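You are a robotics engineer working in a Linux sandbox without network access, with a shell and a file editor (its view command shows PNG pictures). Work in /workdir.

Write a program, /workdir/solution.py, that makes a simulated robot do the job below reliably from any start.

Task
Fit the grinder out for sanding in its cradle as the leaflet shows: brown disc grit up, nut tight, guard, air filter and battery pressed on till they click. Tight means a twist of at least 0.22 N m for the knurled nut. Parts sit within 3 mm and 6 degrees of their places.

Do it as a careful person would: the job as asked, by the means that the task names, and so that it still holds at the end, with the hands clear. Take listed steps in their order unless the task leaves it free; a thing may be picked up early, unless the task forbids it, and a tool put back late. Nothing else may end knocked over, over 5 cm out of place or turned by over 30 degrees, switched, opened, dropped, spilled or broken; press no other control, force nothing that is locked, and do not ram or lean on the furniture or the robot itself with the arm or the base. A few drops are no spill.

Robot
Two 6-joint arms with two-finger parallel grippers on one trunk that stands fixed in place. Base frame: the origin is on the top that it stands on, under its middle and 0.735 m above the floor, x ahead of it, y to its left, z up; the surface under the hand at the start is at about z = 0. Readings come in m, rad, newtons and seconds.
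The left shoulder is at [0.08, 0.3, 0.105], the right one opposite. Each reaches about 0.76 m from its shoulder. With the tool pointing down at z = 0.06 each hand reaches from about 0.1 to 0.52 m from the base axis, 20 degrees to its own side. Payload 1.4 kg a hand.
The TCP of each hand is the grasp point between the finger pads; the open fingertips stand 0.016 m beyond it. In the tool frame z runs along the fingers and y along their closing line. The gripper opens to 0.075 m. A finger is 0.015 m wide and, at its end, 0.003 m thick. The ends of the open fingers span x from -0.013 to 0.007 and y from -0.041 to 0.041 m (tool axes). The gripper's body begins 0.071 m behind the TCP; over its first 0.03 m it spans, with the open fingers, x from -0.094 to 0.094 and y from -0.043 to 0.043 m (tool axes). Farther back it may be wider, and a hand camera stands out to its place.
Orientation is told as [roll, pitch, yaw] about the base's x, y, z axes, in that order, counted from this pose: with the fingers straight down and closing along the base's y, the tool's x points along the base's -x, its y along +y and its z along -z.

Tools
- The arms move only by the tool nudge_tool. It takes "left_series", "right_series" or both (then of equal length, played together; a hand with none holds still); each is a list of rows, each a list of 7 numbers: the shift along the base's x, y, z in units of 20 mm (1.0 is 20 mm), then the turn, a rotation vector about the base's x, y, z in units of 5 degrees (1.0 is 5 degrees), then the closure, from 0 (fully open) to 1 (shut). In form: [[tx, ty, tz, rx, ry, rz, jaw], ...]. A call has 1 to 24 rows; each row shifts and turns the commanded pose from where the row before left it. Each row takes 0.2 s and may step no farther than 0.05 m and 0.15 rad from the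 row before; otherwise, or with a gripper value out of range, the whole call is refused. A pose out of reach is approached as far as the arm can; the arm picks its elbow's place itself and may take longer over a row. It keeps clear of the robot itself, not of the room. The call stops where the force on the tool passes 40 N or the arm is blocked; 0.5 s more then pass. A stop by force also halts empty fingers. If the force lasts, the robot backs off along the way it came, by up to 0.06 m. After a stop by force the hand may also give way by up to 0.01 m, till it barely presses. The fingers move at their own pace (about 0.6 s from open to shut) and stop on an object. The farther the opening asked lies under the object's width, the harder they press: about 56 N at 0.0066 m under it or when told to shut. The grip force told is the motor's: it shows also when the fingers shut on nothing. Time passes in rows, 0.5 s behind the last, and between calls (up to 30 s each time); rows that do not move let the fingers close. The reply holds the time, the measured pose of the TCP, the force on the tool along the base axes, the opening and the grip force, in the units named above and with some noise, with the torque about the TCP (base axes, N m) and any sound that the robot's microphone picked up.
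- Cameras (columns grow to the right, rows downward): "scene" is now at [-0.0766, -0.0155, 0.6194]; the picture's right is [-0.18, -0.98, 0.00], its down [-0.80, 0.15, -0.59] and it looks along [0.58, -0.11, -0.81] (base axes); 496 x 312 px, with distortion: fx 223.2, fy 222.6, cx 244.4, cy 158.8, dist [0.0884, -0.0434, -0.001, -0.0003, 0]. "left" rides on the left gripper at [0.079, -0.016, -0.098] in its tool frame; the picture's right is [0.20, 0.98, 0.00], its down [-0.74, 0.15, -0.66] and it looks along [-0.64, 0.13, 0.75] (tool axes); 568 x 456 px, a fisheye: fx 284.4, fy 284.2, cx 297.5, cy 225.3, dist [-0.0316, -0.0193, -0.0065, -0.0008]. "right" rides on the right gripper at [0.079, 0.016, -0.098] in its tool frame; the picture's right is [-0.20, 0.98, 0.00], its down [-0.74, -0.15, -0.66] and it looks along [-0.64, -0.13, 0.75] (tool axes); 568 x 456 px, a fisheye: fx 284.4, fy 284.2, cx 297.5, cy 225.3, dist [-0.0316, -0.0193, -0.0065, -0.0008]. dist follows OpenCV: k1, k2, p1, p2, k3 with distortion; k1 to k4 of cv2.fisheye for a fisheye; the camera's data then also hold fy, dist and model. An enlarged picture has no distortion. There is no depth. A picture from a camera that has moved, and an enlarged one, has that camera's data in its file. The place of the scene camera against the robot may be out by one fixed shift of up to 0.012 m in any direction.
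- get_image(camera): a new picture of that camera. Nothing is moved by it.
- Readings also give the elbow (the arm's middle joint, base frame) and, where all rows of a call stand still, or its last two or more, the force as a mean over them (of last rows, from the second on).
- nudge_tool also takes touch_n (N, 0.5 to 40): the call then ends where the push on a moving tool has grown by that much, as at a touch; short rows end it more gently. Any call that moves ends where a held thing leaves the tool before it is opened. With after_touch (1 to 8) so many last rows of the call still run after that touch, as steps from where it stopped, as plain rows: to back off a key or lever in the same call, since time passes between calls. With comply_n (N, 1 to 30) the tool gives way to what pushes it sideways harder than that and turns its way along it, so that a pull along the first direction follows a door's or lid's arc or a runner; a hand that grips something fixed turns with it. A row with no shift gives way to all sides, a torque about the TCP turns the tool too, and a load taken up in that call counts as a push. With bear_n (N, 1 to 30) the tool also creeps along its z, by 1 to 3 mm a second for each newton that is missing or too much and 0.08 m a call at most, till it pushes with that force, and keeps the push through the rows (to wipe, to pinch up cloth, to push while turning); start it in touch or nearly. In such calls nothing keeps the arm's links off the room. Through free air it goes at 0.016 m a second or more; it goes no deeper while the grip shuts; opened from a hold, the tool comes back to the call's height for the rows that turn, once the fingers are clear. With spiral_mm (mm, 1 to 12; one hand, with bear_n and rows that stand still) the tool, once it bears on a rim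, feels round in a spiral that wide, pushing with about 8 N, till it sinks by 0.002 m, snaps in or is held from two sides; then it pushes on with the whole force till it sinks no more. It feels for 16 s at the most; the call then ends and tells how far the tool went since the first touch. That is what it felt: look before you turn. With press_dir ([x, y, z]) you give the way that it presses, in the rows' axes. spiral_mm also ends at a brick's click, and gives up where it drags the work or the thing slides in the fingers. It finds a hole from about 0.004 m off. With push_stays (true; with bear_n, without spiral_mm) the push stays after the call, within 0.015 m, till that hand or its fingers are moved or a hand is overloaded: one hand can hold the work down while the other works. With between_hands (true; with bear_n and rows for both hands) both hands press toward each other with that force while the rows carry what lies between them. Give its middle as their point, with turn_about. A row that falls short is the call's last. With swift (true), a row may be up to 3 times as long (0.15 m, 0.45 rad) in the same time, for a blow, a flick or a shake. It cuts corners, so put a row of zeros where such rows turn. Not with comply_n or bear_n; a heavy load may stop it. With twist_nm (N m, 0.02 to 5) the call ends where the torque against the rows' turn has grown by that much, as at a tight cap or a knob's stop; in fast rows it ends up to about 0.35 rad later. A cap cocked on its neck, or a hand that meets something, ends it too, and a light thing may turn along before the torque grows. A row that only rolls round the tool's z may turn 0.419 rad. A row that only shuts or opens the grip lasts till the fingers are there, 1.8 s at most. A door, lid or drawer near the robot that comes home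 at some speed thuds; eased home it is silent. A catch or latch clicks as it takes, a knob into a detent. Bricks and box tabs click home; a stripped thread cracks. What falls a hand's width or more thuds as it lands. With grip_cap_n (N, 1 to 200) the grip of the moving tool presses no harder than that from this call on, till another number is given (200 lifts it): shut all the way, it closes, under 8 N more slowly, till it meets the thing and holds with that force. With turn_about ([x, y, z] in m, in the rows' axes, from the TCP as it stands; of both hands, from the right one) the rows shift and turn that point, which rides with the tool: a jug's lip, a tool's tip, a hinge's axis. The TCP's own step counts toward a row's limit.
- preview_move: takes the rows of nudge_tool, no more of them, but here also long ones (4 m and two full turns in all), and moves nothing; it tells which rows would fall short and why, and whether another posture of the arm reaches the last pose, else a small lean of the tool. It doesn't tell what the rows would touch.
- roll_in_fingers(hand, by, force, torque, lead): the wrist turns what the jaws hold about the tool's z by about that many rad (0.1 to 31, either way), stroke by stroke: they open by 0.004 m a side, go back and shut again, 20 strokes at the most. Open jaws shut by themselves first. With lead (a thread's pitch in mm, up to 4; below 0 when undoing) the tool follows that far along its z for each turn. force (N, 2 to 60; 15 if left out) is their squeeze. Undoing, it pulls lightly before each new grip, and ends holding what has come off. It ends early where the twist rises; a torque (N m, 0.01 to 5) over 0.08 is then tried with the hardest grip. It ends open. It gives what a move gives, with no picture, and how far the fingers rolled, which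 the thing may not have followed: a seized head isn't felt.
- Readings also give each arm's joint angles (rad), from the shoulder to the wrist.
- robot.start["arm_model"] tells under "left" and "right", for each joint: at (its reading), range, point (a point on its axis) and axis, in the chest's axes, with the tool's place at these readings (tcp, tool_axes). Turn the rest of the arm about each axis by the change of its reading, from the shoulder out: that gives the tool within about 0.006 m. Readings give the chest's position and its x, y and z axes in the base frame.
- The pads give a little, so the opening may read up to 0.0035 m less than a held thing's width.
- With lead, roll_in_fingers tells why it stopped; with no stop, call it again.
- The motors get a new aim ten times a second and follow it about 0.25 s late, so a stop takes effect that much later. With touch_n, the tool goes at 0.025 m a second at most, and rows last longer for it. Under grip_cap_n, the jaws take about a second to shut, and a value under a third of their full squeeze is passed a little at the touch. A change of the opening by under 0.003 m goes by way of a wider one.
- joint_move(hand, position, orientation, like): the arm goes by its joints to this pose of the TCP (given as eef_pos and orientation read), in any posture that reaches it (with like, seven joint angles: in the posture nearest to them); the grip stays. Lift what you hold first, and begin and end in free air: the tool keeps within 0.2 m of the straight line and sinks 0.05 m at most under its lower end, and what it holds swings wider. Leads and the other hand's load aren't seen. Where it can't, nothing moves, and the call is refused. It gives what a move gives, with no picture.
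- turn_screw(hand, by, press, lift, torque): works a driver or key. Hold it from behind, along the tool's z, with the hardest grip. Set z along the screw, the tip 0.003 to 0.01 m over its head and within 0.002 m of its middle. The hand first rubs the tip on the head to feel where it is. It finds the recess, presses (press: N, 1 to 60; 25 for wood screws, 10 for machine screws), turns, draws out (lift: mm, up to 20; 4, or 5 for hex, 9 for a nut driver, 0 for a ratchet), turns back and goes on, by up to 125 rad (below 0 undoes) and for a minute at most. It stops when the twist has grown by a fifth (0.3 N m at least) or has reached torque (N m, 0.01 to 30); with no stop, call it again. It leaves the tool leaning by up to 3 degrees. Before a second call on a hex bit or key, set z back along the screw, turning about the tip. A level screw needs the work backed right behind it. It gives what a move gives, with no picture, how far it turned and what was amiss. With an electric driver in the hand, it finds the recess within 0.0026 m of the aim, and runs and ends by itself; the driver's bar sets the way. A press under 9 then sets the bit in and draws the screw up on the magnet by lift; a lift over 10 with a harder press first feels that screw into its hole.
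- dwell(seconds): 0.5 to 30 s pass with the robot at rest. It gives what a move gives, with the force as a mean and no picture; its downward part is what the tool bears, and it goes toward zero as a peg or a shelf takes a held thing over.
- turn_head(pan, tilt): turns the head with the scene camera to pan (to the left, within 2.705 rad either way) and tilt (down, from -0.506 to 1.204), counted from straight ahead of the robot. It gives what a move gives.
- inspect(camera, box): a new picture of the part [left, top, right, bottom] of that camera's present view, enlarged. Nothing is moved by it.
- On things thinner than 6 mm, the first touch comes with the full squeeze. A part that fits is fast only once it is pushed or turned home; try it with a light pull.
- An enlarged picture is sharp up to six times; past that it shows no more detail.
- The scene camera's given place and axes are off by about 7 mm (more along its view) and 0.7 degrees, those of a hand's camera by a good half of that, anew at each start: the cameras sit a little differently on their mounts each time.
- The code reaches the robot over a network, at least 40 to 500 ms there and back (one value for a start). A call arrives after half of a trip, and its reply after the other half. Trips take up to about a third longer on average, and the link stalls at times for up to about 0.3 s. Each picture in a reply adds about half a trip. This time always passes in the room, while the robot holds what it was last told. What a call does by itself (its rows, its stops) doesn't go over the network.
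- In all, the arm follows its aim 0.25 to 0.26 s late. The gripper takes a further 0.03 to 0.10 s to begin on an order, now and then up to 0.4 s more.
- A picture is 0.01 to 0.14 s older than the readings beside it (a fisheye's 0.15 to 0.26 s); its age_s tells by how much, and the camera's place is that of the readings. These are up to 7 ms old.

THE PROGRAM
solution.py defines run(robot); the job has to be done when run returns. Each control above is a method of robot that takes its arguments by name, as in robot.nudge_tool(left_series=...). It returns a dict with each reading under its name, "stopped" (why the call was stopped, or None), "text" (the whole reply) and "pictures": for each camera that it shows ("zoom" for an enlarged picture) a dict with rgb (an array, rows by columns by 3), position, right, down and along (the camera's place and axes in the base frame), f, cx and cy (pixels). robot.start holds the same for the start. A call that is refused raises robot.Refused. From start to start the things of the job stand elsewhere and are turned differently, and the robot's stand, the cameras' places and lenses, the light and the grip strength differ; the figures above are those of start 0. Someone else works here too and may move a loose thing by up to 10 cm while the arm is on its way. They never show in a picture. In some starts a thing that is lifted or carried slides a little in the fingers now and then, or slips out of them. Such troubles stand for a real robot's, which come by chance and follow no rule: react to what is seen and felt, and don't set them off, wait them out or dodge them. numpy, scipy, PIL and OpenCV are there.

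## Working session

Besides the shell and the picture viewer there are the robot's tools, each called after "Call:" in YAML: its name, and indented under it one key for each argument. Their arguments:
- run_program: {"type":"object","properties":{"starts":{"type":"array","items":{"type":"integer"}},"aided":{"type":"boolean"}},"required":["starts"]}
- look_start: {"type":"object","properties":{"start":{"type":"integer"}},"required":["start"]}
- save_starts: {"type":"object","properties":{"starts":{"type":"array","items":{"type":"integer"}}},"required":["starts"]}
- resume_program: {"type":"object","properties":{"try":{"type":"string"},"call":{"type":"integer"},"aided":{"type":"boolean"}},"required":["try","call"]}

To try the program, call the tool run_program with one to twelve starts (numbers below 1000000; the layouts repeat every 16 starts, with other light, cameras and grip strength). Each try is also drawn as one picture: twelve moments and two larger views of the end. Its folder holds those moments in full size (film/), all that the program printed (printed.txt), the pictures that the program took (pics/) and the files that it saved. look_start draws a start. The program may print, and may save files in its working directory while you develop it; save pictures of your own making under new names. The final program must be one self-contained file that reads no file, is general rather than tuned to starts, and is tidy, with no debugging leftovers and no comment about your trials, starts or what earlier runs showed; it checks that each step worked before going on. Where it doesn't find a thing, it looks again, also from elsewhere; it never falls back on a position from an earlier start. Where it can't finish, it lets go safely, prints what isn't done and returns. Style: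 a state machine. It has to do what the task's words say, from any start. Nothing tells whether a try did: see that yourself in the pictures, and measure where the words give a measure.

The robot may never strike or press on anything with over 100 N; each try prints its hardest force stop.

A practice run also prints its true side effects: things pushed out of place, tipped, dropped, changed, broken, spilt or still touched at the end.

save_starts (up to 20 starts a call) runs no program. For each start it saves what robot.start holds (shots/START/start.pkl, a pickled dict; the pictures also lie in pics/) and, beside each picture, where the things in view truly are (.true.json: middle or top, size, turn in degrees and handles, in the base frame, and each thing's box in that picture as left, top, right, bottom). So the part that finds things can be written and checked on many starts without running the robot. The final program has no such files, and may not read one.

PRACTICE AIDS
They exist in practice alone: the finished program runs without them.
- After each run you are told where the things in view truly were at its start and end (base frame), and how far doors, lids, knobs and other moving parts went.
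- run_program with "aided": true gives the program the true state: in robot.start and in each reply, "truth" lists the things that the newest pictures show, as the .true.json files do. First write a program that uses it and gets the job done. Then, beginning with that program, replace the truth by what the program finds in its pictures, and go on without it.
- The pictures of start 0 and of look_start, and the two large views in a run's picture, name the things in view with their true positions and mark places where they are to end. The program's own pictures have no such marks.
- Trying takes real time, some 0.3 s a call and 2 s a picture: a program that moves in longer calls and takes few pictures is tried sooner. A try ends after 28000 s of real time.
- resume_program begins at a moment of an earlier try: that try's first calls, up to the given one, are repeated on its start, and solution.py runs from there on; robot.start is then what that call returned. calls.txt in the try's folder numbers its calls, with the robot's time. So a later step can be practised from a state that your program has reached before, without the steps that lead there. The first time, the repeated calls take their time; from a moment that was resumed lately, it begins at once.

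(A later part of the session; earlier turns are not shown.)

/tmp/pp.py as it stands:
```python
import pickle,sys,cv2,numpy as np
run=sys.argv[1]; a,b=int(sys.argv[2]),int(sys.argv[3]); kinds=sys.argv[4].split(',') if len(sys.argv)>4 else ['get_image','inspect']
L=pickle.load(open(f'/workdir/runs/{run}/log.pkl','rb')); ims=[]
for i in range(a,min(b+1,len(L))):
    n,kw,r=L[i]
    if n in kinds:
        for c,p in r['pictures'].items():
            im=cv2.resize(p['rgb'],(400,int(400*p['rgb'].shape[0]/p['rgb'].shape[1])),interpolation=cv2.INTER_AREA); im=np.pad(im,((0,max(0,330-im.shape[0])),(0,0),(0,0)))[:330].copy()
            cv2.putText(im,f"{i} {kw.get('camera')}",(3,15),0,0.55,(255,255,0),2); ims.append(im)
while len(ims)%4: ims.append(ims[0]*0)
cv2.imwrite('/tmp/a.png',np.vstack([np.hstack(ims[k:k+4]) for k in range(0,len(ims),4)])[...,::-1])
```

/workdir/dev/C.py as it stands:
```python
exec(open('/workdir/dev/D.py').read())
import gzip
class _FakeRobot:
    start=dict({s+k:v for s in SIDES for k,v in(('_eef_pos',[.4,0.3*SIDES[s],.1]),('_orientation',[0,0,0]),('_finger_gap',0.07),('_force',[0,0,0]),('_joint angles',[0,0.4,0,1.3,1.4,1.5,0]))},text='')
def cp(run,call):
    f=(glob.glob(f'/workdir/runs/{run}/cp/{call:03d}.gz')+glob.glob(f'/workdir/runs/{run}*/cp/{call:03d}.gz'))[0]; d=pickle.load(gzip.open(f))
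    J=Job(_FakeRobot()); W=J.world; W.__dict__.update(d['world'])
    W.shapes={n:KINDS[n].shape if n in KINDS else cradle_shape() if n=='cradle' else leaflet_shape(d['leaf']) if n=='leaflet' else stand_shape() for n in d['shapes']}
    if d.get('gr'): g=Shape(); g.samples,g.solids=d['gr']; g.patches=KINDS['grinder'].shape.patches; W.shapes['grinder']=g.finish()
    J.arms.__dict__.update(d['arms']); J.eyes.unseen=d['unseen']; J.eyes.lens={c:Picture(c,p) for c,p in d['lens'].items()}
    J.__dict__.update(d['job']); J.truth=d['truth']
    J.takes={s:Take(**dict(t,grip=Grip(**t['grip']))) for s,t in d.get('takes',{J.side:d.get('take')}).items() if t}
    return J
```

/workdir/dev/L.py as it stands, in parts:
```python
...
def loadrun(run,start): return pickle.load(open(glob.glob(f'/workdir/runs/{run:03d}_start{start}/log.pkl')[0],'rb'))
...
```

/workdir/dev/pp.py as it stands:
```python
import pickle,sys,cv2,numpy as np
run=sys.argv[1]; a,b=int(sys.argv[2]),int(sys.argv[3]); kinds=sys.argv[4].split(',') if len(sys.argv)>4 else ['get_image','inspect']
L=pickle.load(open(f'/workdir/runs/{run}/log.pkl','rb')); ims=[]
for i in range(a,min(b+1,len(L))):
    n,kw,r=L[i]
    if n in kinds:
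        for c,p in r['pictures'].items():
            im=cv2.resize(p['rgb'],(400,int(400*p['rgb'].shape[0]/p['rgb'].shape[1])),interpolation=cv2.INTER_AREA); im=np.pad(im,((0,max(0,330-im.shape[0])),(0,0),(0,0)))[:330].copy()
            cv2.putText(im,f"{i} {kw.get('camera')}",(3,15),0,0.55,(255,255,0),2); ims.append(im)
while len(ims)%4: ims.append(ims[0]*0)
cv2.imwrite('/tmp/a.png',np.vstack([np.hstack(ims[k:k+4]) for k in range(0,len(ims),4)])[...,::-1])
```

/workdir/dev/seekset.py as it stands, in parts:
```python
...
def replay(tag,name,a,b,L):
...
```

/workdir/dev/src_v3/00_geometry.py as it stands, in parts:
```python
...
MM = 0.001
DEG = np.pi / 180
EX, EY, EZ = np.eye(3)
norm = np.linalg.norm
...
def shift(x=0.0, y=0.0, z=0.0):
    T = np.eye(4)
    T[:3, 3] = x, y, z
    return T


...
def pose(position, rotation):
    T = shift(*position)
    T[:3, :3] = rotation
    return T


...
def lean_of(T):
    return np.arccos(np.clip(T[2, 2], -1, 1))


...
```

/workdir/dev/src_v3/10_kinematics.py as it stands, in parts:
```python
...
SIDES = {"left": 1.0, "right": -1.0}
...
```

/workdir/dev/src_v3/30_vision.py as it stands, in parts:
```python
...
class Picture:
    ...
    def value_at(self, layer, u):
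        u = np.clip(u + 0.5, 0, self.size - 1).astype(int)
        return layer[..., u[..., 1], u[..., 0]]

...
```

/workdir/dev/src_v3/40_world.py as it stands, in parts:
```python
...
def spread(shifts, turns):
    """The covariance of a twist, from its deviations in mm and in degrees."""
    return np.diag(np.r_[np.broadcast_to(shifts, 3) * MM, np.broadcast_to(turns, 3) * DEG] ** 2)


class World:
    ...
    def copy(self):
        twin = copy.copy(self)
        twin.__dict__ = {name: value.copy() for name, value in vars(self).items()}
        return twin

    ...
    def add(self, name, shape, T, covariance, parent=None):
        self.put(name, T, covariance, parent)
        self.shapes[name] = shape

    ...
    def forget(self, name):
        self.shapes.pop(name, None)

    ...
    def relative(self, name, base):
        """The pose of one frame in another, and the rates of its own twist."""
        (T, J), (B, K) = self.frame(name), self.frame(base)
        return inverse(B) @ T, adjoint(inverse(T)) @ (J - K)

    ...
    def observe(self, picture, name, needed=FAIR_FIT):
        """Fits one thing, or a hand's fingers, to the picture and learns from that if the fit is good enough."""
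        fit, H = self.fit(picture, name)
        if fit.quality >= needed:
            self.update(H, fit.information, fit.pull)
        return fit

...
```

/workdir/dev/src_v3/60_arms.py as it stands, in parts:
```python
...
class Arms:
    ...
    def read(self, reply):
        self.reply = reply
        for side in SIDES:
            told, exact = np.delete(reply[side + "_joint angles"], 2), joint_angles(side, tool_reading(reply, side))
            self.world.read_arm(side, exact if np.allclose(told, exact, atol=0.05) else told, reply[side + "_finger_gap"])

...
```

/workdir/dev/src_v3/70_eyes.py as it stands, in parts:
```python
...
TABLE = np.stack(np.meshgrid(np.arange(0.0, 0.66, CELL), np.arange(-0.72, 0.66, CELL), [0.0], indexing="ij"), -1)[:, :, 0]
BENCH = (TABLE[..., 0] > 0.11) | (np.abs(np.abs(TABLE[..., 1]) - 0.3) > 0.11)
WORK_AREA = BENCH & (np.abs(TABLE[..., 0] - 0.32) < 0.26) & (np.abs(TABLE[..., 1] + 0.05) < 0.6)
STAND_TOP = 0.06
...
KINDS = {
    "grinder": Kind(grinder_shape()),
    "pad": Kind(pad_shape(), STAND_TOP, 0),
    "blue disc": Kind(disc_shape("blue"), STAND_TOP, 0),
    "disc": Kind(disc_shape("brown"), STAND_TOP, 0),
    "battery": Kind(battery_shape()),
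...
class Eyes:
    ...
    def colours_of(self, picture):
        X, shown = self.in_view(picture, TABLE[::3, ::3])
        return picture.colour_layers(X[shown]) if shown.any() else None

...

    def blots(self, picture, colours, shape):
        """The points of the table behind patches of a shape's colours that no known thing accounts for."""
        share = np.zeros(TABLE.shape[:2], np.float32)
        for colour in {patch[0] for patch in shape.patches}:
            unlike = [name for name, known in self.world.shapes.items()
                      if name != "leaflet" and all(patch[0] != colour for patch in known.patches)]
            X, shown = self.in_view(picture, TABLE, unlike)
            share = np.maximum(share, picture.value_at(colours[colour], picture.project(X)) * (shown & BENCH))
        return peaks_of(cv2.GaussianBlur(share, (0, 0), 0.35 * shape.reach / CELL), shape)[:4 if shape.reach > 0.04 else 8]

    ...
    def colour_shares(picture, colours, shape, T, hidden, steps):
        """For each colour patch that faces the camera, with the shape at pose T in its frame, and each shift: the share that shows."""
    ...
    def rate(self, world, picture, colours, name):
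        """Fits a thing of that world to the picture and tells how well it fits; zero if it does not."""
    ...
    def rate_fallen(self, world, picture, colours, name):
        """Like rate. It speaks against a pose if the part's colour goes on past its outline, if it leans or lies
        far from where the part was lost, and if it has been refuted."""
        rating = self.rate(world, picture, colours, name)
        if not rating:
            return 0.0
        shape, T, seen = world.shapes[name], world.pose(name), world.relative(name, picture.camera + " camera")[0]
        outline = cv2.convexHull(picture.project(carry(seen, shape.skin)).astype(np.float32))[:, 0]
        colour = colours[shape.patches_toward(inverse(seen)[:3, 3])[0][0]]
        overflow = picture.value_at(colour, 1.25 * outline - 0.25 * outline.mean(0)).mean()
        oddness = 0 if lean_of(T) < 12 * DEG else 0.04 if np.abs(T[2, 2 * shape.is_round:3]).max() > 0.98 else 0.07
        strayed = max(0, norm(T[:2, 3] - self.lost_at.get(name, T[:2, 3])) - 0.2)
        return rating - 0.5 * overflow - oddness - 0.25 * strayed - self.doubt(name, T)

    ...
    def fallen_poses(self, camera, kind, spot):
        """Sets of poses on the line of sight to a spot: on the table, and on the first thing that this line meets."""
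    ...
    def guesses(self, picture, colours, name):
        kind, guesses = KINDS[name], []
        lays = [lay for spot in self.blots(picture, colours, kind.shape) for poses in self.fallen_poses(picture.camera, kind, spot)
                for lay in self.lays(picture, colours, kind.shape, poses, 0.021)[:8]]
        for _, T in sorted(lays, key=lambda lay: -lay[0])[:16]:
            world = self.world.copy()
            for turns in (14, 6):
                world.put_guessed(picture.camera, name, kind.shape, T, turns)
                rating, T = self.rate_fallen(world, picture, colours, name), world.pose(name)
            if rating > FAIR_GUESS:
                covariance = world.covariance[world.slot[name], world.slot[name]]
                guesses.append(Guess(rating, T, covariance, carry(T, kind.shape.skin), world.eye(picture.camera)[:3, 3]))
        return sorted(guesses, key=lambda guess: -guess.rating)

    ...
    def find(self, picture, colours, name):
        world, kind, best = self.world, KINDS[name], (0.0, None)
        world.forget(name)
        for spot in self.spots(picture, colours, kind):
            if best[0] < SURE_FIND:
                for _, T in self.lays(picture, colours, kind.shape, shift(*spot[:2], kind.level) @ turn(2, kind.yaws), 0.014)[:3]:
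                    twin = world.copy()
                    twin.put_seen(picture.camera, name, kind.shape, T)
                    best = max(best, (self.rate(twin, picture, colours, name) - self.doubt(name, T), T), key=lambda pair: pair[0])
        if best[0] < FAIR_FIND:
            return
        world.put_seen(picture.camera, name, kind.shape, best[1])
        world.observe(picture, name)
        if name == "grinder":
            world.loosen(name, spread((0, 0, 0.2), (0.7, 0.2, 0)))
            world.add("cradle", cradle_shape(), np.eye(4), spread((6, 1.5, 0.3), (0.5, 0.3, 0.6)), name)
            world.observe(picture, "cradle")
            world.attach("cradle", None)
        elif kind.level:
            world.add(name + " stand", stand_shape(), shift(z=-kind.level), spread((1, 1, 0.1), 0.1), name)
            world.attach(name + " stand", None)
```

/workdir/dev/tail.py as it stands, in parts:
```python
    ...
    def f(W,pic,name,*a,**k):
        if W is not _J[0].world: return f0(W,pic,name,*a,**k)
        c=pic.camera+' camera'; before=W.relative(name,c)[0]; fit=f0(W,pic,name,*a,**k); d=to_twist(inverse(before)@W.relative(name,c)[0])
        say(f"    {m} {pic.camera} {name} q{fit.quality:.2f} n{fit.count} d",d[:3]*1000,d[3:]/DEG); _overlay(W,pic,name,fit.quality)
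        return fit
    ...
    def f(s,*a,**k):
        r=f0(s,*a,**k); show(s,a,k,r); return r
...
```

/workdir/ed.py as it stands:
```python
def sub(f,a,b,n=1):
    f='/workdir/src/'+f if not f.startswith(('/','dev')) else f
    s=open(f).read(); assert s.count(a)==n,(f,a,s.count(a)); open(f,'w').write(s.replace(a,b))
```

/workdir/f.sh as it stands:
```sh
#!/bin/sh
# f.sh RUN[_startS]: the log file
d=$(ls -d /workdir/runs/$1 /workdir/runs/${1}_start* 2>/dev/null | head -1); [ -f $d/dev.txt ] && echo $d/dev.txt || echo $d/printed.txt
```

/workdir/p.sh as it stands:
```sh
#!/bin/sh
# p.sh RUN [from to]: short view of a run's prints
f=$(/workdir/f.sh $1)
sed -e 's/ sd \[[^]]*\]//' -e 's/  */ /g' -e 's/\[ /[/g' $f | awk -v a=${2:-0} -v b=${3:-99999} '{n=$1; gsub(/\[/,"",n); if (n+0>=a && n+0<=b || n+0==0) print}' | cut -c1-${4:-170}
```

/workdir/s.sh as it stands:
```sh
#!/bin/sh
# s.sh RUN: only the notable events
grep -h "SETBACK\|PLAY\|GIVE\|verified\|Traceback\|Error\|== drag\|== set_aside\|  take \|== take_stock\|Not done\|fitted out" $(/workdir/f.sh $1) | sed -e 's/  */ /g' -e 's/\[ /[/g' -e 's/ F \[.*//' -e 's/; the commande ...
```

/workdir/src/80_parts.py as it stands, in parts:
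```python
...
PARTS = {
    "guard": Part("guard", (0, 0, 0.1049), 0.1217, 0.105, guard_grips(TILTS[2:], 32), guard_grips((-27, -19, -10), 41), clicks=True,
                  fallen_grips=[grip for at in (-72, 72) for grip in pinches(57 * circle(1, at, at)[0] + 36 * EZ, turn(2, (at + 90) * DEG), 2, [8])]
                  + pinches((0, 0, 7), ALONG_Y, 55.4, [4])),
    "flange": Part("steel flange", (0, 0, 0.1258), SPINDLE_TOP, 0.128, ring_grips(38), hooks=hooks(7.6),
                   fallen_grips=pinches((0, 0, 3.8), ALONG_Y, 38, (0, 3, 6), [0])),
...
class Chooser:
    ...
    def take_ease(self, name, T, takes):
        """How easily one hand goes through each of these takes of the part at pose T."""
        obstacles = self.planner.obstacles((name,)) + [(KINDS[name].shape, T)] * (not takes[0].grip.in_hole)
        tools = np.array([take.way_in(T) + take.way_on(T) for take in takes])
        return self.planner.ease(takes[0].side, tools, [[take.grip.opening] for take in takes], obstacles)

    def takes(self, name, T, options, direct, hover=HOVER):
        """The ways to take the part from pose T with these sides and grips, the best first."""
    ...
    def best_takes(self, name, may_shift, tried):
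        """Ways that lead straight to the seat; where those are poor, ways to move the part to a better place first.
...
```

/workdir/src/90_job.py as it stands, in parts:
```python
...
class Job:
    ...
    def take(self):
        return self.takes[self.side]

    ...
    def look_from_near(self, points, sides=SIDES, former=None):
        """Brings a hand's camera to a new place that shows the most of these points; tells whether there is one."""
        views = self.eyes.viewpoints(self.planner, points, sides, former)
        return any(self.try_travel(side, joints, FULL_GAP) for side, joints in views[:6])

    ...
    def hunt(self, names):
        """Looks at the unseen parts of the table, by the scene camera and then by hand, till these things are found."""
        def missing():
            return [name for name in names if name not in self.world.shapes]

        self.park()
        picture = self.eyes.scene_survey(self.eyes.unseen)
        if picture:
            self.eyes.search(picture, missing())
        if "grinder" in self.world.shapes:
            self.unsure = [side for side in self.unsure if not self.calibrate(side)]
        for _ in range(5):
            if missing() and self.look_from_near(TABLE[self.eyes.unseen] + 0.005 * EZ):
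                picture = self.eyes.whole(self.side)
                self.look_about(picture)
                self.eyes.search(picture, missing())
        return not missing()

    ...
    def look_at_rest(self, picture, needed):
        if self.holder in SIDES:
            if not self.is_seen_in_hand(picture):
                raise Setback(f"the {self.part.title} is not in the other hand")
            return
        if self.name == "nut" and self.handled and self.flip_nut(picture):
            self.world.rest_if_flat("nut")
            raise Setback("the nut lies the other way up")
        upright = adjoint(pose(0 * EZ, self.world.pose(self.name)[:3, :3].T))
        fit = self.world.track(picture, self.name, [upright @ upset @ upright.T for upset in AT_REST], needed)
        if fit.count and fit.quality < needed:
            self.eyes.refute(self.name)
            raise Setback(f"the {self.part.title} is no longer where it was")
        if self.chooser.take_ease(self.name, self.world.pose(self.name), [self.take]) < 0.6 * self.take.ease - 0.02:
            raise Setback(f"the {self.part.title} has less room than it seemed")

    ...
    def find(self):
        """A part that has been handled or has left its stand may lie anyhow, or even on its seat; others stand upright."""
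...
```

```bash
cd /workdir; ./s.sh 043_start146; ./s.sh 043_start156 | grep -B1 -A3 SETBACK
```

```text
[22 107s] take right direct 1.00 miss [1.4 1.5 3.1]
[51 221s] verified
[58 244s] take right direct 1.19 miss [0.1 1.1 -1.1]
[60 249s] PLAY stopped in row 11 (right hand): the held thing left the tool
[60 249s] SETBACK the steel flange is not in the hand
[60 249s] == take_stock ['flange'] right gap 0.0
[84 421s] SETBACK the flange was not found
[84 421s] == take_stock ['flange'] left gap 75.2
[101 485s] take left direct 1.18 miss [-0.1 -0.1 -0.2]
[124 558s] verified
[130 580s] take left direct 0.68 miss [0.5 0.7 0.2]
[160 668s] verified
[166 687s] take left direct 0.34 miss [-0.2 -0. -0.6]
[196 769s] verified
[206 793s] take right direct 1.01 miss [-0.8 -1.3 -0.3]
[208 797s] PLAY stopped in row 12 (right hand): the held thing left the tool
[208 797s] SETBACK the knurled nut is not in the hand
[208 797s] == take_stock ['nut'] right gap 0.0
[230 844s] take right shift 0.59 miss [0.8 0.3 3.5]
[233 851s] == set_aside ['nut'] right gap 38.1
[251 907s] take left direct 1.30 miss [0.1 0.3 -2.2]
[371 1449s] PLAY stopped in row 6 (left hand): the torque grew by the amount asked
[389 1485s] verified
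[396 1504s] take left shift 0.61 miss [3.9 0.1 1.1]
[399 1511s] == set_aside ['filter'] left gap 41.0
[415 1555s] take right direct 0.78 miss [0.6 -0.5 2. ]
[441 1633s] verified
[447 1649s] take right shift 0.69 miss [-0.1 0.3 3.4]
[450 1656s] == set_aside ['battery'] right gap 61.9
[463 1697s] take right direct 0.65 miss [-0.4 0.3 2.3]
[493 1785s] verified
[165 546s] take left direct 1.28 miss [-0.8 -0. -1.5]
[188 671s] SETBACK the knurled nut does not go on
[188 671s] == take_stock ['nut'] left off [0.9 -0.3 11. ] lean 8.5 yaw 29.3 gap 38.1
[309 1196s] PLAY stopped in row 5 (left hand): the torque grew by the amount asked
[326 1235s] verified
```

```bash
cd /workdir; cat > /tmp/t.py <<'EOF'
exec(open('/workdir/dev/C.py').read())
for n in (21,71,154):
    J=cp('043_start153',n); W=J.world; C=J.chooser; t=time.time()
    if 'flange' not in W.shapes: print(n,'unknown'); continue
    tk=C.best_takes('flange',True,[]); print(n,W.pose('flange')[:3,3]*1000,f'{time.time()-t:.1f}s',len(tk))
    for k in tk[:3]: print('   ',k.side,f'{k.score:.2f} {k.ease:.2f}',k.direct,None if k.slide is None else (k.slide[-1,:2]*1000,len(k.slide)))
EOF
python3 /tmp/t.py; python3 dev/pp.py 043_start153 77 154 get_image
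```

```text
21 [653.7525 375.1707  -0.0033] 1.4s 0
71 [653.9083 378.646   -0.0029] 1.3s 0
154 [433.9342  82.3713  -0.0222] 21.3s 12
    right -0.14 0.05 False (array([ 39.1329, -67.3571]), 11)
    right -0.14 0.05 False (array([ 41.9074, -66.5708]), 11)
    right -0.14 0.05 False (array([ 37.9892, -67.4748]), 11)
```

View /tmp/a.png

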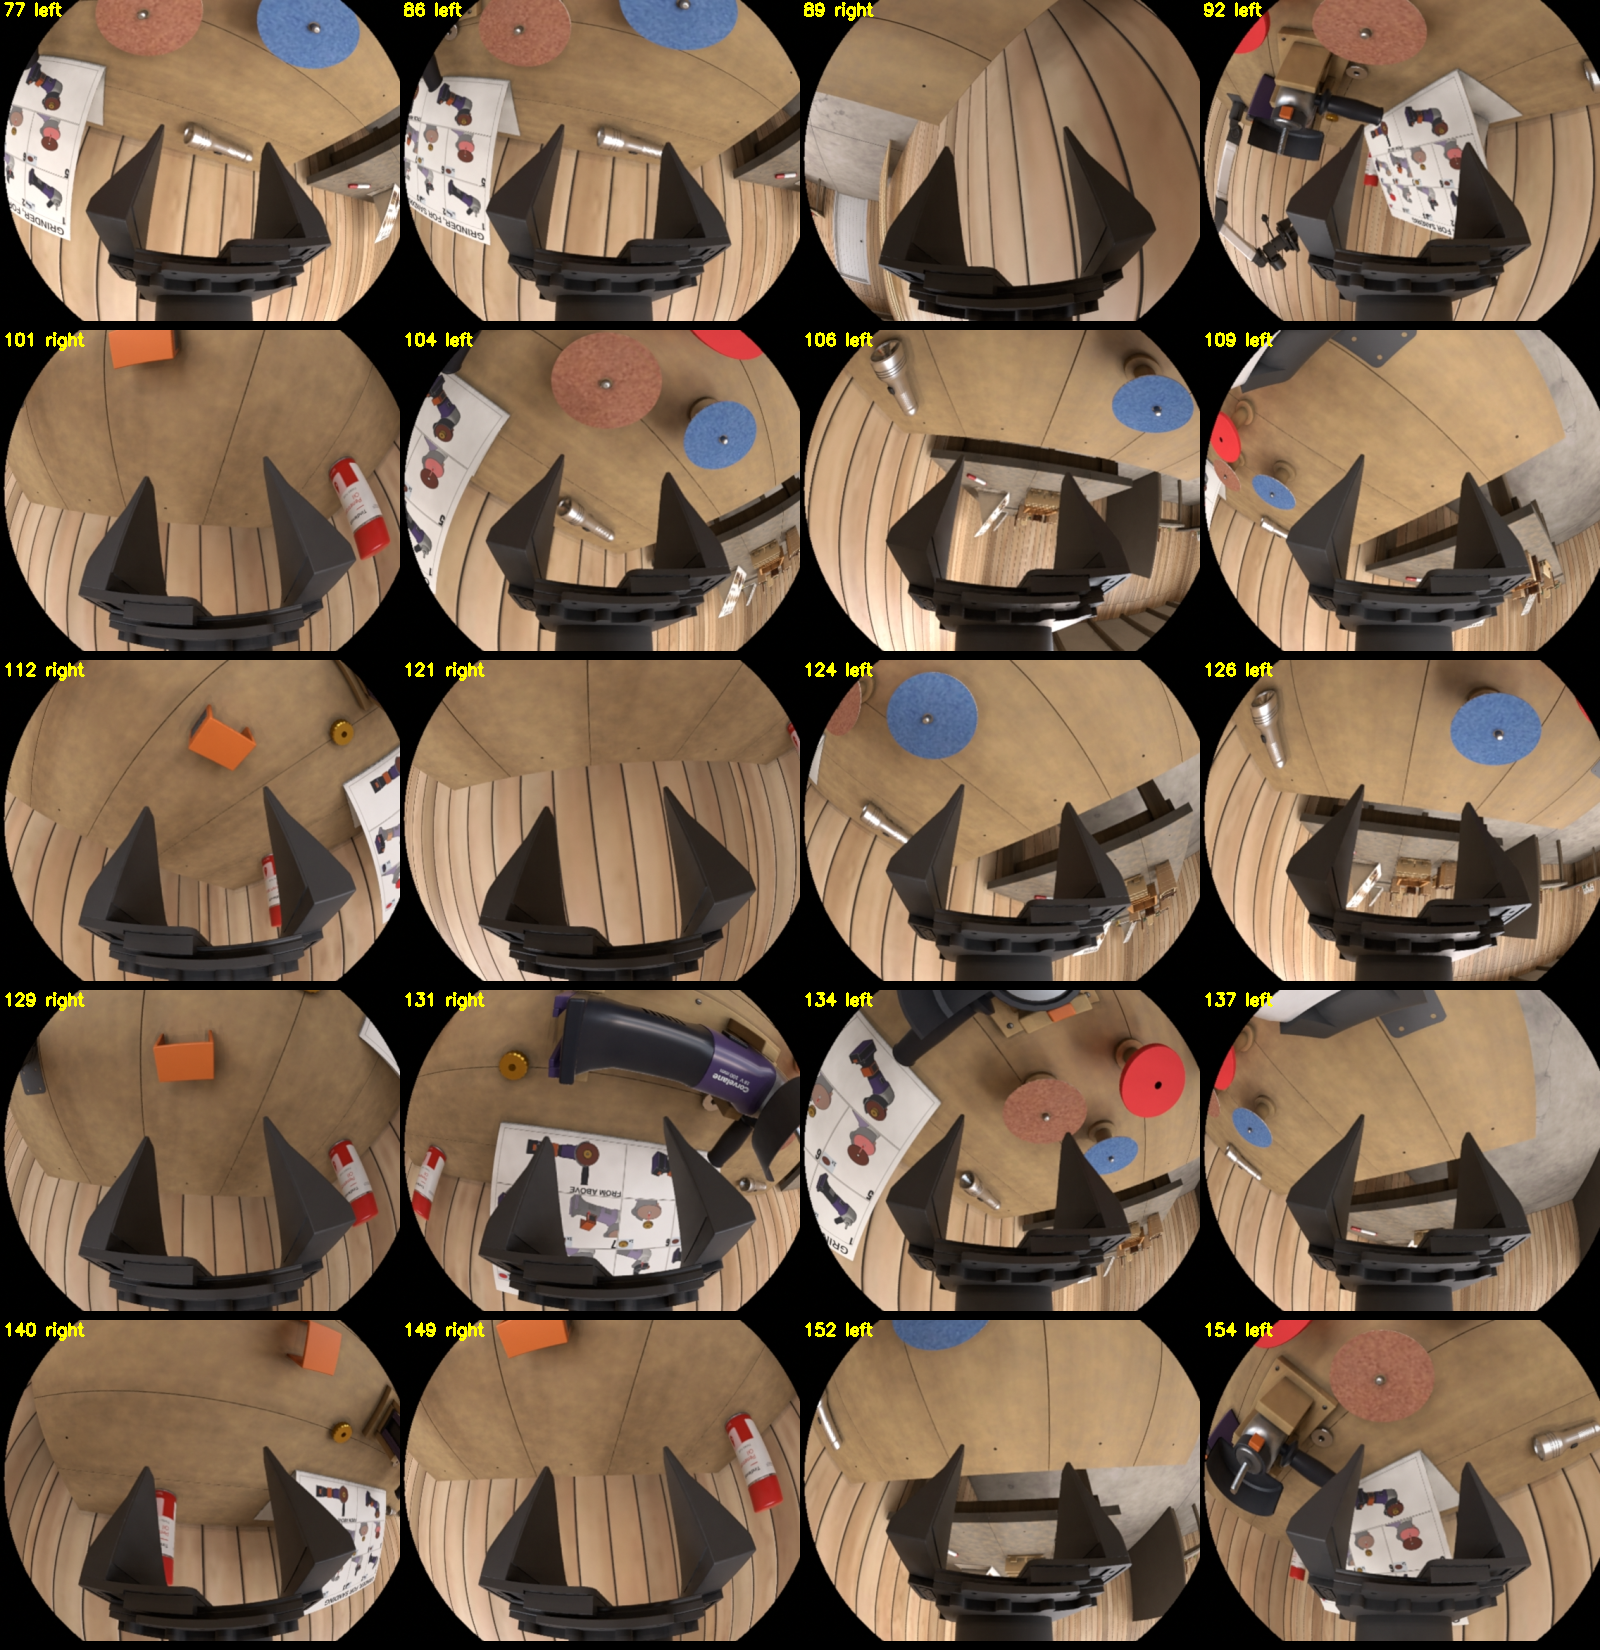

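```bash
cd /workdir; cat > /tmp/t.py <<'EOF'
exec(open('/workdir/dev/C.py').read())
Js=[cp('043_start147',23),cp('043_start147',140)]
for J in Js: J.world.forget('nut')
opts=[(side,g,0.6) for side in SIDES for g in PARTS['flange'].grips]
ys=np.arange(-40,200,20)
print('     ',' '.join(f'{y:9.0f}' for y in ys))
for x in [*np.arange(530,425,-15),*np.arange(290,230,-15)]:
    row=[]
    for y in ys:
        c=[]
        for J in Js:
            tk=J.chooser.takes('flange',shift(x*MM,y*MM,0),opts,False); c.append(f'{tk[0].score*100:4.0f}' if tk else '   -')
        row.append('/'.join(c))
    print(x,' ',' '.join(row))
EOF
python3 /tmp/t.py
```

```text
            -40       -20         0        20        40        60        80       100       120       140       160       180
530     63/  63   61/  61   58/  58   56/  56   55/  55    1/   -    -/   -    -/   -    -/   -   -2/   8    6/   6   19/  27
515     64/  64   63/  63   62/  62   60/  60   58/  58   16/   6    -/   -    -/   -    -/   -   15/  21   46/  44   47/  45
500     67/  67   66/  66   63/  63   60/  60   59/  59   32/   7    -/   -    -/   -   19/  19   45/  42   55/  54   49/  47
485     68/  68   66/  66   64/  64   63/  63   60/  60   33/   9    -/   -    8/   8   46/  46   47/  46   66/  67   70/  70
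470     69/  69   68/  68   65/  65   63/  61   60/  54   34/  13   19/  18   13/  15   21/  27   49/  32   37/  44   67/  55
455     60/  67   59/  66   59/  63   58/  60   48/  49   42/  47   30/  19    -/   -    2/   -   32/  32   51/  39   18/   8
440      -/   -    -/   -    -/   -    -/   -    -/   -    -/   -    -/   -    -/   -    -/   -    -/   -    9/   7    -/   -
290     14/   3   14/   4   14/   3    -/   -   -2/   -   -3/   -   10/   -    8/   -   12/   -   13/   3    -/   -   11/   -
275     76/  74   71/  72   74/  71   72/  69   65/  21   72/  22   72/  22   73/  31   73/  52   62/  60   30/  29   61/  62
260     76/  76   76/  74   76/  74   74/  74   74/  72   72/  61   74/  69   76/  71   76/  72   69/  66   66/  66   64/  62
245     76/  76   76/  76   76/  76   76/  75   76/  72   76/  70   76/  72   76/  74   76/  74   73/  72   68/  66   66/  66
```

```bash
cd /workdir; ./p.sh 043_start146 58 97 170 | grep -v "^\[0 " | head -50; python3 dev/pp.py 043_start146 60 96 get_image
```

```text
[58 244s] take right direct 1.19 miss [0.1 1.1 -1.1]
[58 244s] == grasp ['flange'] right gap 54.2 F [-4.4 -0.8 9.1]
[59 246s] == lift ['flange'] right gap 34.3 F [-3.4 0.7 6.6]
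[60 249s] PLAY stopped in row 11 (right hand): the held thing left the tool; the commanded pose is now the measured one ['stopped in row 11 (right hand): the held thing l
[60 249s] SETBACK the steel flange is not in the hand
[60 249s] == take_stock ['flange'] right gap 0.0 F [0. 0.5 0.4]
[61 252s] == find ['flange'] right gap 0.0 F [0.3 -0.4 -4.5]
[62 252s] renewed {'hand': 'right', 'position': [0.262, -0.0787, 0.08950000000000008], 'orientation': [-0.05399999999999995, -0.6980000000000002, 0.10500000000000005], 'l
[73 295s] about left True grinder:0.57/384 cradle:0.53/292 battery:0.78/170 d [0.6 -1.1 0. ] [0.5 0.2 -0.1]
[75 319s] about left True grinder:0.73/367 cradle:0.67/398 pad:0.86/48 disc:0.78/104 battery:0.80/90 filter:0.83/125 d [0.8 0.8 2.6] [0.1 0. 0.5]
[77 337s] about left True battery:0.81/191 d [-2.2 0.1 -1.2] [0.3 -0.3 -0.2]
[79 361s] about left True grinder:0.61/202 battery:0.82/189 d [-0.2 -0.4 -1.6] [0.2 0.4 -0.3]
[81 386s] about left True grinder:0.67/455 cradle:0.67/385 battery:0.64/96 filter:0.78/123 d [0.5 -2.1 -0.1] [0.2 -0.1 0.5]
[84 406s] about left True grinder:0.70/335 cradle:0.73/304 disc:0.83/47 battery:0.87/51 filter:0.74/110 d [1.2 0.5 -2.6] [-1. 0.2 -0.3]
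[84 421s] SETBACK the flange was not found
[84 421s] == take_stock ['flange'] left gap 75.2 F [0. 0.9 1.9]
[84 421s] == find ['flange'] left gap 75.2 F [0. 0.9 1.9]
[94 462s] about left True grinder:0.64/486 cradle:0.68/435 filter:0.74/132 d [0.8 -0.9 -0.6] [0.4 0.1 0.3]
[94 463s] observe left flange q0.71 n112 d [-10.5 -3.2 19.8] [6. 4.6 -0.1]
[94 463s] == approach ['flange'] left gap 75.2 F [2.3 -3.9 2.7]
[97 475s] about left True grinder:0.74/211 cradle:0.70/377 pad:0.76/80 blue disc:0.83/32 disc:0.67/62 battery:0.64/140 filter:0.74/131 flange:0.67/109 d [1.7 -2.3 1.9] [-
[97 475s] track left flange q0.67 n109 d [0.2 0. -0.1] [-0. -0.1 1.5]
[97 476s] == close_in ['flange'] left gap 54.1 F [1.5 -0.5 3.2]
```

View /tmp/a.png

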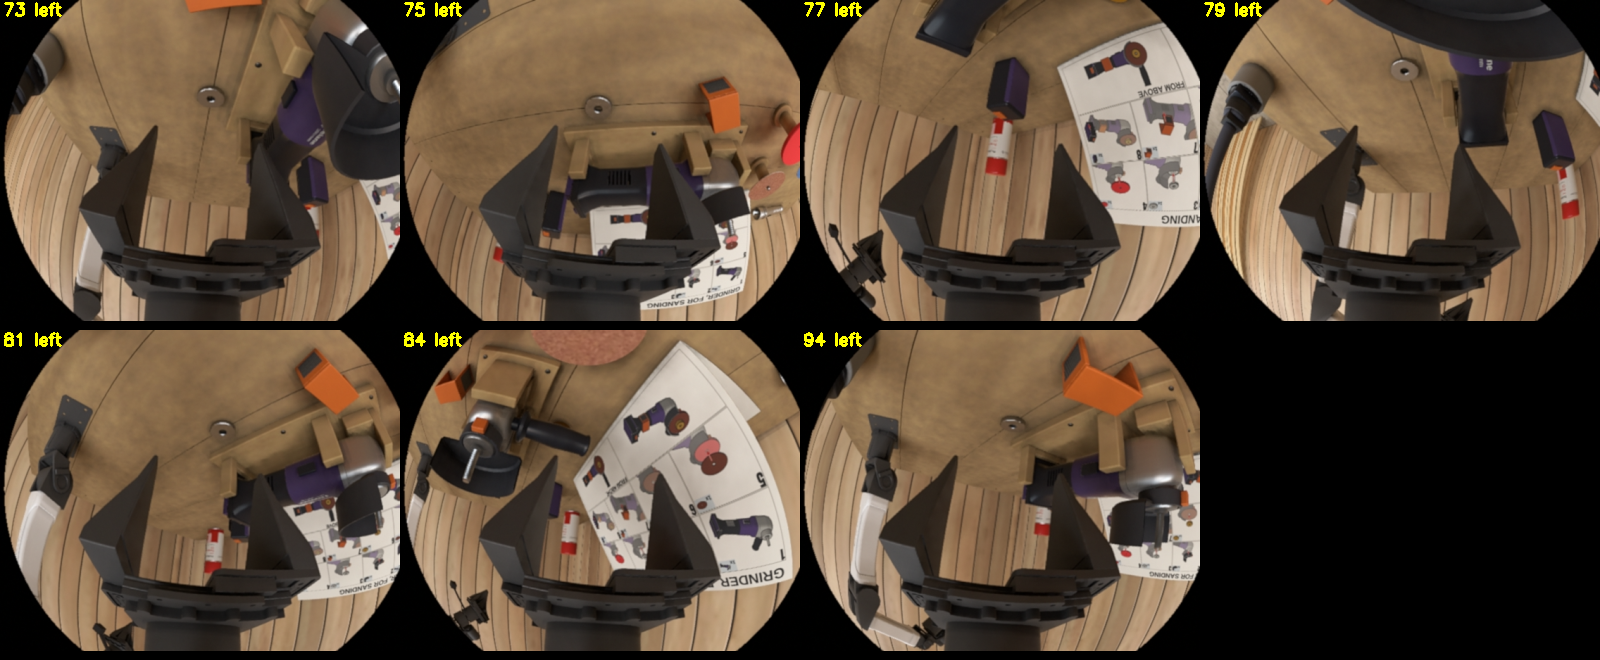

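```bash
cd /workdir; cat dev/seekset.py; cat dev/seek1.py; cat src/40_world.py | sed -n 95,221p
```

```text
"""replays the searches for fallen parts: yields (tag,name,J,picture,truth)"""
exec(open('/workdir/dev/C.py').read())
import re
def episodes(run,parts,most=2):
    for d in sorted(glob.glob(f'/workdir/runs/{run}_start*')):
        L=None; seen={}
        states=[(int(m[1]),m[2],m[3]) for l in open(d+'/dev.txt') if (m:=re.match(r"\[\s*(\d+)\s+\d+s\] == (\w+) \['(\w+)'\]",l))]
        for k,(n,s,name) in enumerate(states[:-1]):
            if s=='find' and name in parts and states[k+1][0]>n+5 and states[k-1][1] in('take_stock','put_down'):
                seen[name]=seen.get(name,0)+1
                if seen[name]<=most:
                    L=L or pickle.load(open(d+'/log.pkl','rb')); yield os.path.basename(d),name,n,states[k+1][0],L
def replay(tag,name,a,b,L):
    J=cp(tag,a); J.world.forget(name); tr=None; tiles=[]; first=True
    for i in range(a,min(b+40,len(L))):
        for t in L[i][2].get('truth') or []:
            if t['name']==TN[name] and (tr is None or i<=b): tr=t
    tr=tr or J.truth.get(TN[name])
    for i in range(a+1,b+2):
        n,kw,r=L[i] if i<=b else ('end',{}, {})
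        if n=='inspect' and kw['camera']=='scene': tiles.append(Picture('scene',r['pictures']['zoom'])); continue
        if tiles: yield i-1,J,Picture.joined(tiles),tr; tiles=[]
        if 'left_eef_pos' in r: J.arms.read(r)
        if n=='get_image':
            p=Picture(kw['camera'],r['pictures'][kw['camera']]); J.look_about(p); yield i,J,p,tr
def err(name,T,tr):
    s=KINDS[name].shape; c=carry(T,s.middle[None])[0]
    return norm(c-tr['centre'])*1000,abs(lean_of(T)/DEG-tr['tilt'])
if __name__=='__main__':
    k=int(sys.argv[1]); out=[]
    for j,(tag,name,a,b,L) in enumerate(episodes(sys.argv[2],sys.argv[3].split(','),1)):
        if j%2!=k: continue
        for c,(i,J,p,tr) in enumerate(replay(tag,name,a,b,L)):
            if c>5: break
            p._directed=None; out.append((tag,name,i,J.world.copy(),J.eyes.lens,p,tr))
        print(tag,name,a,b,tr and (tr['centre'],tr['tilt']),flush=True)
    pickle.dump(out,open(f'/tmp/seek{k}.pkl','wb'))
src=open('/workdir/dev/seekset.py').read().split("if __name__")[0]; exec(src)
k=int(sys.argv[1]); out=[]
for j,(tag,name,a,b,L) in enumerate(episodes('039',sys.argv[2].split(','),1)):
    if j%2!=k: continue
    for c,(i,J,p,tr) in enumerate(replay(tag,name,a,b,L)):
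        if c>3: break
        E=J.eyes; W=J.world; col=E.colours_of(p); t0=time.time()
        if not col or not tr: continue
        shape=KINDS[name].shape; view=W.eye(p.camera); vis=E.in_view(p,np.array(tr['centre'])+0.5*shape.reach*np.array(lattice((-1,0,1),(-1,0,1),[0.2])))[1].mean()
        G=E.guesses(p,col,name); rows=[]
        for g in G:
            X=carry(inverse(view),g.points); u=p.project(X); hull=cv2.convexHull(u.astype(np.float32))[:,0]; mid=hull.mean(0)
            ring=np.vstack([np.linspace(a_,b_,4,endpoint=False) for a_,b_ in zip(hull,np.roll(hull,1,0))]); r=norm(hull-mid,axis=1).mean()
            ring=ring+unit(ring-mid)*max(4,0.2*r)
            T=inverse(view)@g.pose; cs=[c_ for c_,pt,f in shape.patches if f@(inverse(T)[:3,3]-pt[0])>=-0.001]
            halo=p.value_at(col[cs[0]],ring).mean() if cs else 0
            Lf=inverse(W.pose('leaflet')); far=view[:3,3]+3*(g.points-view[:3,3])
            leaf=W.shapes['leaflet'].hides(carry(Lf,view[None,:3,3])[0],carry(Lf,far)).mean()
            rows.append((g.rating,*err(name,g.pose,tr),lean_of(g.pose)/DEG,halo,leaf,norm((g.middle-W.pose(name)[:3,3])[:2])*1000))
        out.append((tag,name,i,p.camera,vis,tr['tilt'],rows,time.time()-t0))
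pickle.dump(out,open(f'/tmp/seek{k}.pkl','wb'))

    def joint_error(self, side):
        return self.value[side + " offset"] + self.value[side + " slack"]

    def true_joints(self, side):
        return self.joints[side] + self.joint_error(side)

    def frame(self, name):
        """A frame's pose, and the rates of its twist about the base frame's origin by all unknowns."""
        J = np.zeros((6, len(self.covariance)))
        if name is None:
            return np.eye(4), J
        if name in SIDES:
            q = self.true_joints(name)
            J[:, self.slot[name + " offset"]] = J[:, self.slot[name + " slack"]] = joint_twists(name, q)
            return tool_pose(name, q), J
        T, J = self.frame(self.parent[name])
        T = T @ self.value[name]
        J[:, self.slot[name]] = adjoint(T)
        return T, J

    def pose(self, name):
        return self.frame(name)[0]

    def relative(self, name, base):
        """The pose of one frame in another, and the rates of its own twist."""
        (T, J), (B, K) = self.frame(name), self.frame(base)
        return inverse(B) @ T, adjoint(inverse(T)) @ (J - K)

    def attach(self, name, parent):
        """From now on the thing moves with this parent."""
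        T, H = self.relative(name, parent)
        change = np.eye(len(self.covariance))
        change[self.slot[name]] = H
        self.value[name], self.parent[name], self.covariance = T, parent, change @ self.covariance @ change.T

    def update(self, H, information, pull):
        gain = self.covariance @ H.T @ np.linalg.inv(np.eye(6) + information @ H @ self.covariance @ H.T)
        step = gain @ pull
        self.covariance -= gain @ information @ H @ self.covariance
        self.covariance = (self.covariance + self.covariance.T) / 2
        for name, k in self.slot.items():
            value = self.value[name]
            self.value[name] = value + step[k] if value.ndim == 1 else value @ from_twist(step[k])

    def shape(self, name):
        return hand_shape(round(self.gap[name] / MM * 5) / 5) if name in SIDES else self.shapes[name]

    def balls(self, side):
        """The balls that cover an arm and its camera."""
        camera = hand_balls(side, 0)[-8:]
        return np.vstack([arm_balls(side, self.true_joints(side)), np.c_[carry(self.pose(side), camera[:, :3]), camera[:, 3]]])

    def hider(self, view, but=(), own=None):
        """A test for points in the frame of a camera at pose view: which are hidden by the things or the robot."""
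        frames = [(self.shape(name), inverse(self.pose(name)) @ view)
                  for name in (*SIDES, *self.shapes) if name not in but]
        balls = np.vstack([self.balls(side) for side in SIDES if side != own])
        centres, radii = carry(inverse(view), balls[:, :3]), balls[:, 3]

        def hidden(X):
            along = unit(X) @ centres.T
            crossed = ((centres ** 2).sum(1) - along ** 2 < radii ** 2) & (along > 0) & (along < norm(X, axis=1)[:, None])
            result = crossed.any(1)
            for shape, T in frames:
                result[~result] = shape.hides(T[:3, 3], carry(T, X[~result]))
            return result

        return hidden

    def eye(self, camera):
        return self.pose(camera + " camera")

    def fit(self, picture, name):
        T, H = self.relative(name, picture.camera + " camera")
        hidden = self.hider(self.eye(picture.camera), (name,), picture.camera)
        return fit_edges(picture, self.shape(name), T, H @ self.covariance @ H.T + spread(0.05, 0.02), hidden), H

    def take_bearings(self, picture, names, seed):
        """Where a camera's pose is vague, several things together tell it more surely than one."""
        camera, edges = picture.camera + " camera", []
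        for name in names:
            T, hidden = self.relative(name, camera)[0], self.hider(self.pose(camera), (name,), picture.camera)
            u, normals, rates = picture.edges_of(self.shapes[name], T, hidden)
            edges.append((u, normals, -rates @ adjoint(inverse(T))))
        u, normals, rates = map(np.concatenate, zip(*edges))
        H = self.relative(camera, names[0])[1]
        if len(u) > 60 and pixel_spread(rates, H @ self.covariance @ H.T) > 4:
            J = np.einsum("na,nai->ni", normals, rates)
            information = 0.4 * J.T @ J / len(u)
            self.update(H, information, information @ rough_fit(picture, u, normals, rates, H @ self.covariance @ H.T, seed))

    def observe_all(self, picture, names):
        """Learns from several standing things, if on the whole they fit the picture; tells whether they do."""
        for seed in range(3):
            twin = self.copy()
            twin.take_bearings(picture, names, seed)
            fits = [twin.observe(picture, name, GOOD_FIT) for name in names]
            if sum(fit.count for fit in fits if fit.quality >= GOOD_FIT) > 0.5 * sum(fit.count for fit in fits):
                self.__dict__ = vars(twin)
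                return True
        return False

    def observe(self, picture, name, needed=FAIR_FIT):
        """Fits one thing, or a hand's fingers, to the picture and learns from that if the fit is good enough."""
        fit, H = self.fit(picture, name)
        if fit.quality >= needed:
            self.update(H, fit.information, fit.pull)
        return fit

    def track(self, picture, name, upsets, needed=FAIR_FIT):
        """Like observe, for a thing that may have been shifted; upsets are covariances, from the least on."""
        fits = []
        for upset in upsets:
            twin = self.copy()
            twin.loosen(name, upset)
            fits.append(twin.fit(picture, name))
            if fits[0][0].quality > SURE_FIT:
                break
        best = max(fit.quality for fit, _ in fits)
        (fit, H), upset = next(pair for pair in zip(fits, upsets) if pair[0][0].quality >= best - 0.04)
        if fit.quality >= needed:
            self.loosen(name, upset)
            self.update(H, fit.information, fit.pull)
        return fit
```

```bash
cd /workdir; cat > /tmp/t.py <<'EOF'
src=open('/workdir/dev/seekset.py').read().split("if __name__")[0]; exec(src)
L=loadrun(43,146); name='flange'; shape=KINDS[name].shape
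ims=[]
for i,J,p,tr in replay('043_start146',name,61,84,L):
    E=J.eyes; W=J.world; col=E.colours_of(p); E.lost_at[name]=np.array([0.26,-0.08])
    G=E.guesses(p,col,name); print(i,p.camera,[(round(g.rating,2),(g.middle*1000).round(),round(lean_of(g.pose)/DEG)) for g in G[:4]])
    print('    blots',(np.array(E.blots(p,col,shape))[:,:2]*1000).round().tolist())
    tw=W.copy(); tw.add(name,shape,shift(0.258,-0.082,0),spread((8,8,1),1)); f=tw.copy().observe(p,name); r0=E.rate(tw.copy(),p,col,name); r=E.rate_fallen(tw,p,col,name)
    T=tw.relative(name,p.camera+' camera')[0]
    sh=E.colour_shares(p,col,shape,T,lambda X:np.zeros(len(X),bool),np.zeros((1,3)))
    print('    true',tw.pose(name)[:3,3]*1000,f'q{f.quality:.2f} n{f.count} rate {r0:.2f} fallen {r:.2f}',sh.ravel())
EOF
python3 /tmp/t.py
```

```text
70 scene [(np.float64(0.84), array([274., -83.,  -4.]), 5)]
    blots [[282.0, -84.0], [534.0, 132.0], [546.0, 30.0], [378.0, -720.0], [528.0, 210.0], [426.0, -720.0], [438.0, 252.0], [552.0, -42.0]]
    true [268.0485 -83.3449   0.02  ] q0.78 n110 rate 1.07 fallen 0.81 [0.9848]
73 left [(np.float64(0.8), array([267., -85.,   1.]), 3)]
    blots [[0.0, 0.0], [264.0, -84.0], [654.0, -324.0], [90.0, -720.0], [504.0, -162.0], [630.0, -474.0], [594.0, -426.0], [576.0, -228.0]]
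    true [266.8188 -83.9442  -0.197 ] q0.72 n106 rate 0.99 fallen 0.80 [0.9273]
75 left [(np.float64(0.8), array([ 491., -197.,   35.]), 90)]
    blots [[276.0, -84.0], [546.0, -510.0], [474.0, -216.0], [552.0, -210.0], [468.0, 324.0], [546.0, 360.0], [498.0, -720.0], [510.0, -468.0]]
    true [269.1313 -82.8922  -0.8392] q0.71 n109 rate 0.99 fallen 0.76 [0.9353]
77 left []
    blots [[546.0, 36.0], [546.0, -42.0], [654.0, -330.0], [558.0, -126.0], [144.0, -720.0], [630.0, -300.0], [540.0, -720.0], [630.0, -720.0]]
    true [258. -82.   0.] q0.00 n0 rate 0.00 fallen 0.00 [0.1757]
79 left [(np.float64(0.8), array([267., -86.,  -1.]), 5)]
    blots [[270.0, -84.0], [0.0, 36.0], [648.0, -456.0], [468.0, -720.0], [552.0, -78.0], [612.0, -492.0], [654.0, -342.0], [156.0, 78.0]]
    true [267.6331 -82.032   -0.4509] q0.72 n109 rate 1.01 fallen 0.81 [0.984]
81 left []
    blots [[0.0, -456.0], [654.0, -444.0], [528.0, 198.0], [282.0, -90.0], [270.0, -720.0], [162.0, -720.0], [552.0, -324.0], [516.0, -720.0]]
    true [266.8843 -82.2059   0.4411] q0.55 n108 rate 0.00 fallen 0.00 [0.8494]
84 left []
    blots [[654.0, -444.0], [42.0, -426.0], [306.0, -546.0], [546.0, 18.0], [624.0, -630.0], [552.0, -48.0], [390.0, 174.0], [654.0, -576.0]]
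    true [258. -82.   0.] q0.00 n39 rate 0.00 fallen 0.00 [0.542]
```

```bash
cd /workdir; PYTHONPATH=. python3 - <<'EOF'
from ed import sub
sub('70_eyes.py','''        overflow = picture.value_at(colour, 1.25 * outline - 0.25 * outline.mean(0)).mean()''','''        overflow = np.mean(picture.value_at(colour, 1.25 * outline - 0.25 * outline.mean(0)) ** 3)''')
sub('70_eyes.py','''BENCH = (TABLE[..., 0] > 0.11) | (np.abs(np.abs(TABLE[..., 1]) - 0.3) > 0.11)
''','''ARM_PLATES = (TABLE[..., 0] < 0.11) & (np.abs(np.abs(TABLE[..., 1]) - 0.3) < 0.11)
BENCH = ~ARM_PLATES & (TABLE[..., 0] < 0.62)
''')
sub('70_eyes.py','''    def blots(self, picture, colours, shape):''','''    def spots_on_plates(self, name):
        """On the grey plates under the arms no colour stands out, so all their places near a lost thing are tried."""
        spots = TABLE[::4, ::4][ARM_PLATES[::4, ::4]]
        return list(spots[norm(spots[:, :2] - self.lost_at.get(name, np.inf), axis=1) < 0.12])

    def blots(self, picture, colours, shape):''')
sub('70_eyes.py','''        for spot in self.spots(picture, colours, kind):''','''        for spot in self.spots(picture, colours, kind) + self.spots_on_plates(name):''')
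sub('70_eyes.py','''        lays = [lay for spot in self.blots(picture, colours, kind.shape) for poses in self.fallen_poses(picture.camera, kind, spot)
                for lay in''','''        spots = self.blots(picture, colours, kind.shape) + self.spots_on_plates(name)[::3]
        lays = [lay for spot in spots for poses in self.fallen_poses(picture.camera, kind, spot)
                for lay in''')
sub('90_job.py','''        for _ in range(5):
            if missing() and self.look_from_near(TABLE[self.eyes.unseen] + 0.005 * EZ):''','''        middle = self.world.pose("grinder")[:3, 3] if "grinder" in self.world.shapes else TABLE[WORK_AREA].mean(0)
        for reach in (0.2, 0.3, 1, 1, 1, 1):
            if missing() and self.look_from_near(TABLE[self.eyes.unseen & (norm(TABLE - middle, axis=2) < reach)] + 0.005 * EZ):''')
sub('90_job.py','''        if self.chooser.take_ease(self.name, self.world.pose(self.name), [self.take]) < 0.6 * self.take.ease - 0.02:''','''        least = max(0.6 * self.take.ease - 0.02 - 0.1 * self.setbacks, 0.001)
        if self.chooser.take_ease(self.name, self.world.pose(self.name), [self.take]) < least:''')
EOF
grep -n "def grinder_shape" -A6 src/20_shapes.py; cat > /tmp/t2.py <<'EOF'
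src=open('/workdir/dev/seekset.py').read().split("if __name__")[0]; exec(src)
L=loadrun(43,150); name='flange'
for i,J,p,tr in replay('043_start150',name,70,80,L):
    E=J.eyes; W=J.world; col=E.colours_of(p); E.lost_at[name]=np.array([0.082,0.124]); t=time.time()
    E.find(p,col,name); print(i,W.pose(name)[:3,3] if name in W.shapes else None,time.time()-t)
EOF
python3 /tmp/t2.py; python3 /tmp/t.py | grep -v blots
```

```text
127:def grinder_shape():
128-    """Origin under the spindle on the table, x toward the battery, y along the side handle."""
129-    s = Shape()
130-    s.rod((0, 0, 125), (0, 0, 161.5), 4.6)
131-    s.arc(4.4, 163.7, (0, 1))
132-    s.drum((4.7, 121), (4.7, 164))
133-    s.arc(8.8, 121.7, (0, 1))
79 [ 0.0816  0.2103 -0.    ] 1.913689374923706
70 scene [(np.float64(1.01), array([274., -83.,  -4.]), 5)]
    true [268.0485 -83.3449   0.02  ] q0.78 n110 rate 1.07 fallen 0.99 [0.9848]
73 left [(np.float64(0.96), array([267., -85.,   1.]), 3)]
    true [266.8188 -83.9442  -0.197 ] q0.72 n106 rate 0.99 fallen 0.96 [0.9273]
75 left [(np.float64(0.94), array([273., -83.,  -1.]), 4), (np.float64(0.8), array([ 491., -197.,   35.]), 90)]
    true [269.1313 -82.8922  -0.8392] q0.71 n109 rate 0.99 fallen 0.93 [0.9353]
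77 left []
    true [258. -82.   0.] q0.00 n0 rate 0.00 fallen 0.00 [0.1757]
79 left [(np.float64(0.96), array([267., -86.,  -1.]), 5), (np.float64(0.83), array([266., -86.,   2.]), 103), (np.float64(0.82), array([266., -86.,   2.]), 103), (np.float64(0.82), array([266., -86.,   2.]), 103)]
    true [267.6331 -82.032   -0.4509] q0.72 n109 rate 1.01 fallen 0.97 [0.984]
81 left [(np.float64(0.85), array([575., 225., -26.]), 30)]
    true [266.8843 -82.2059   0.4411] q0.55 n108 rate 0.00 fallen 0.00 [0.8494]
84 left []
    true [258. -82.   0.] q0.00 n39 rate 0.00 fallen 0.00 [0.542]
```

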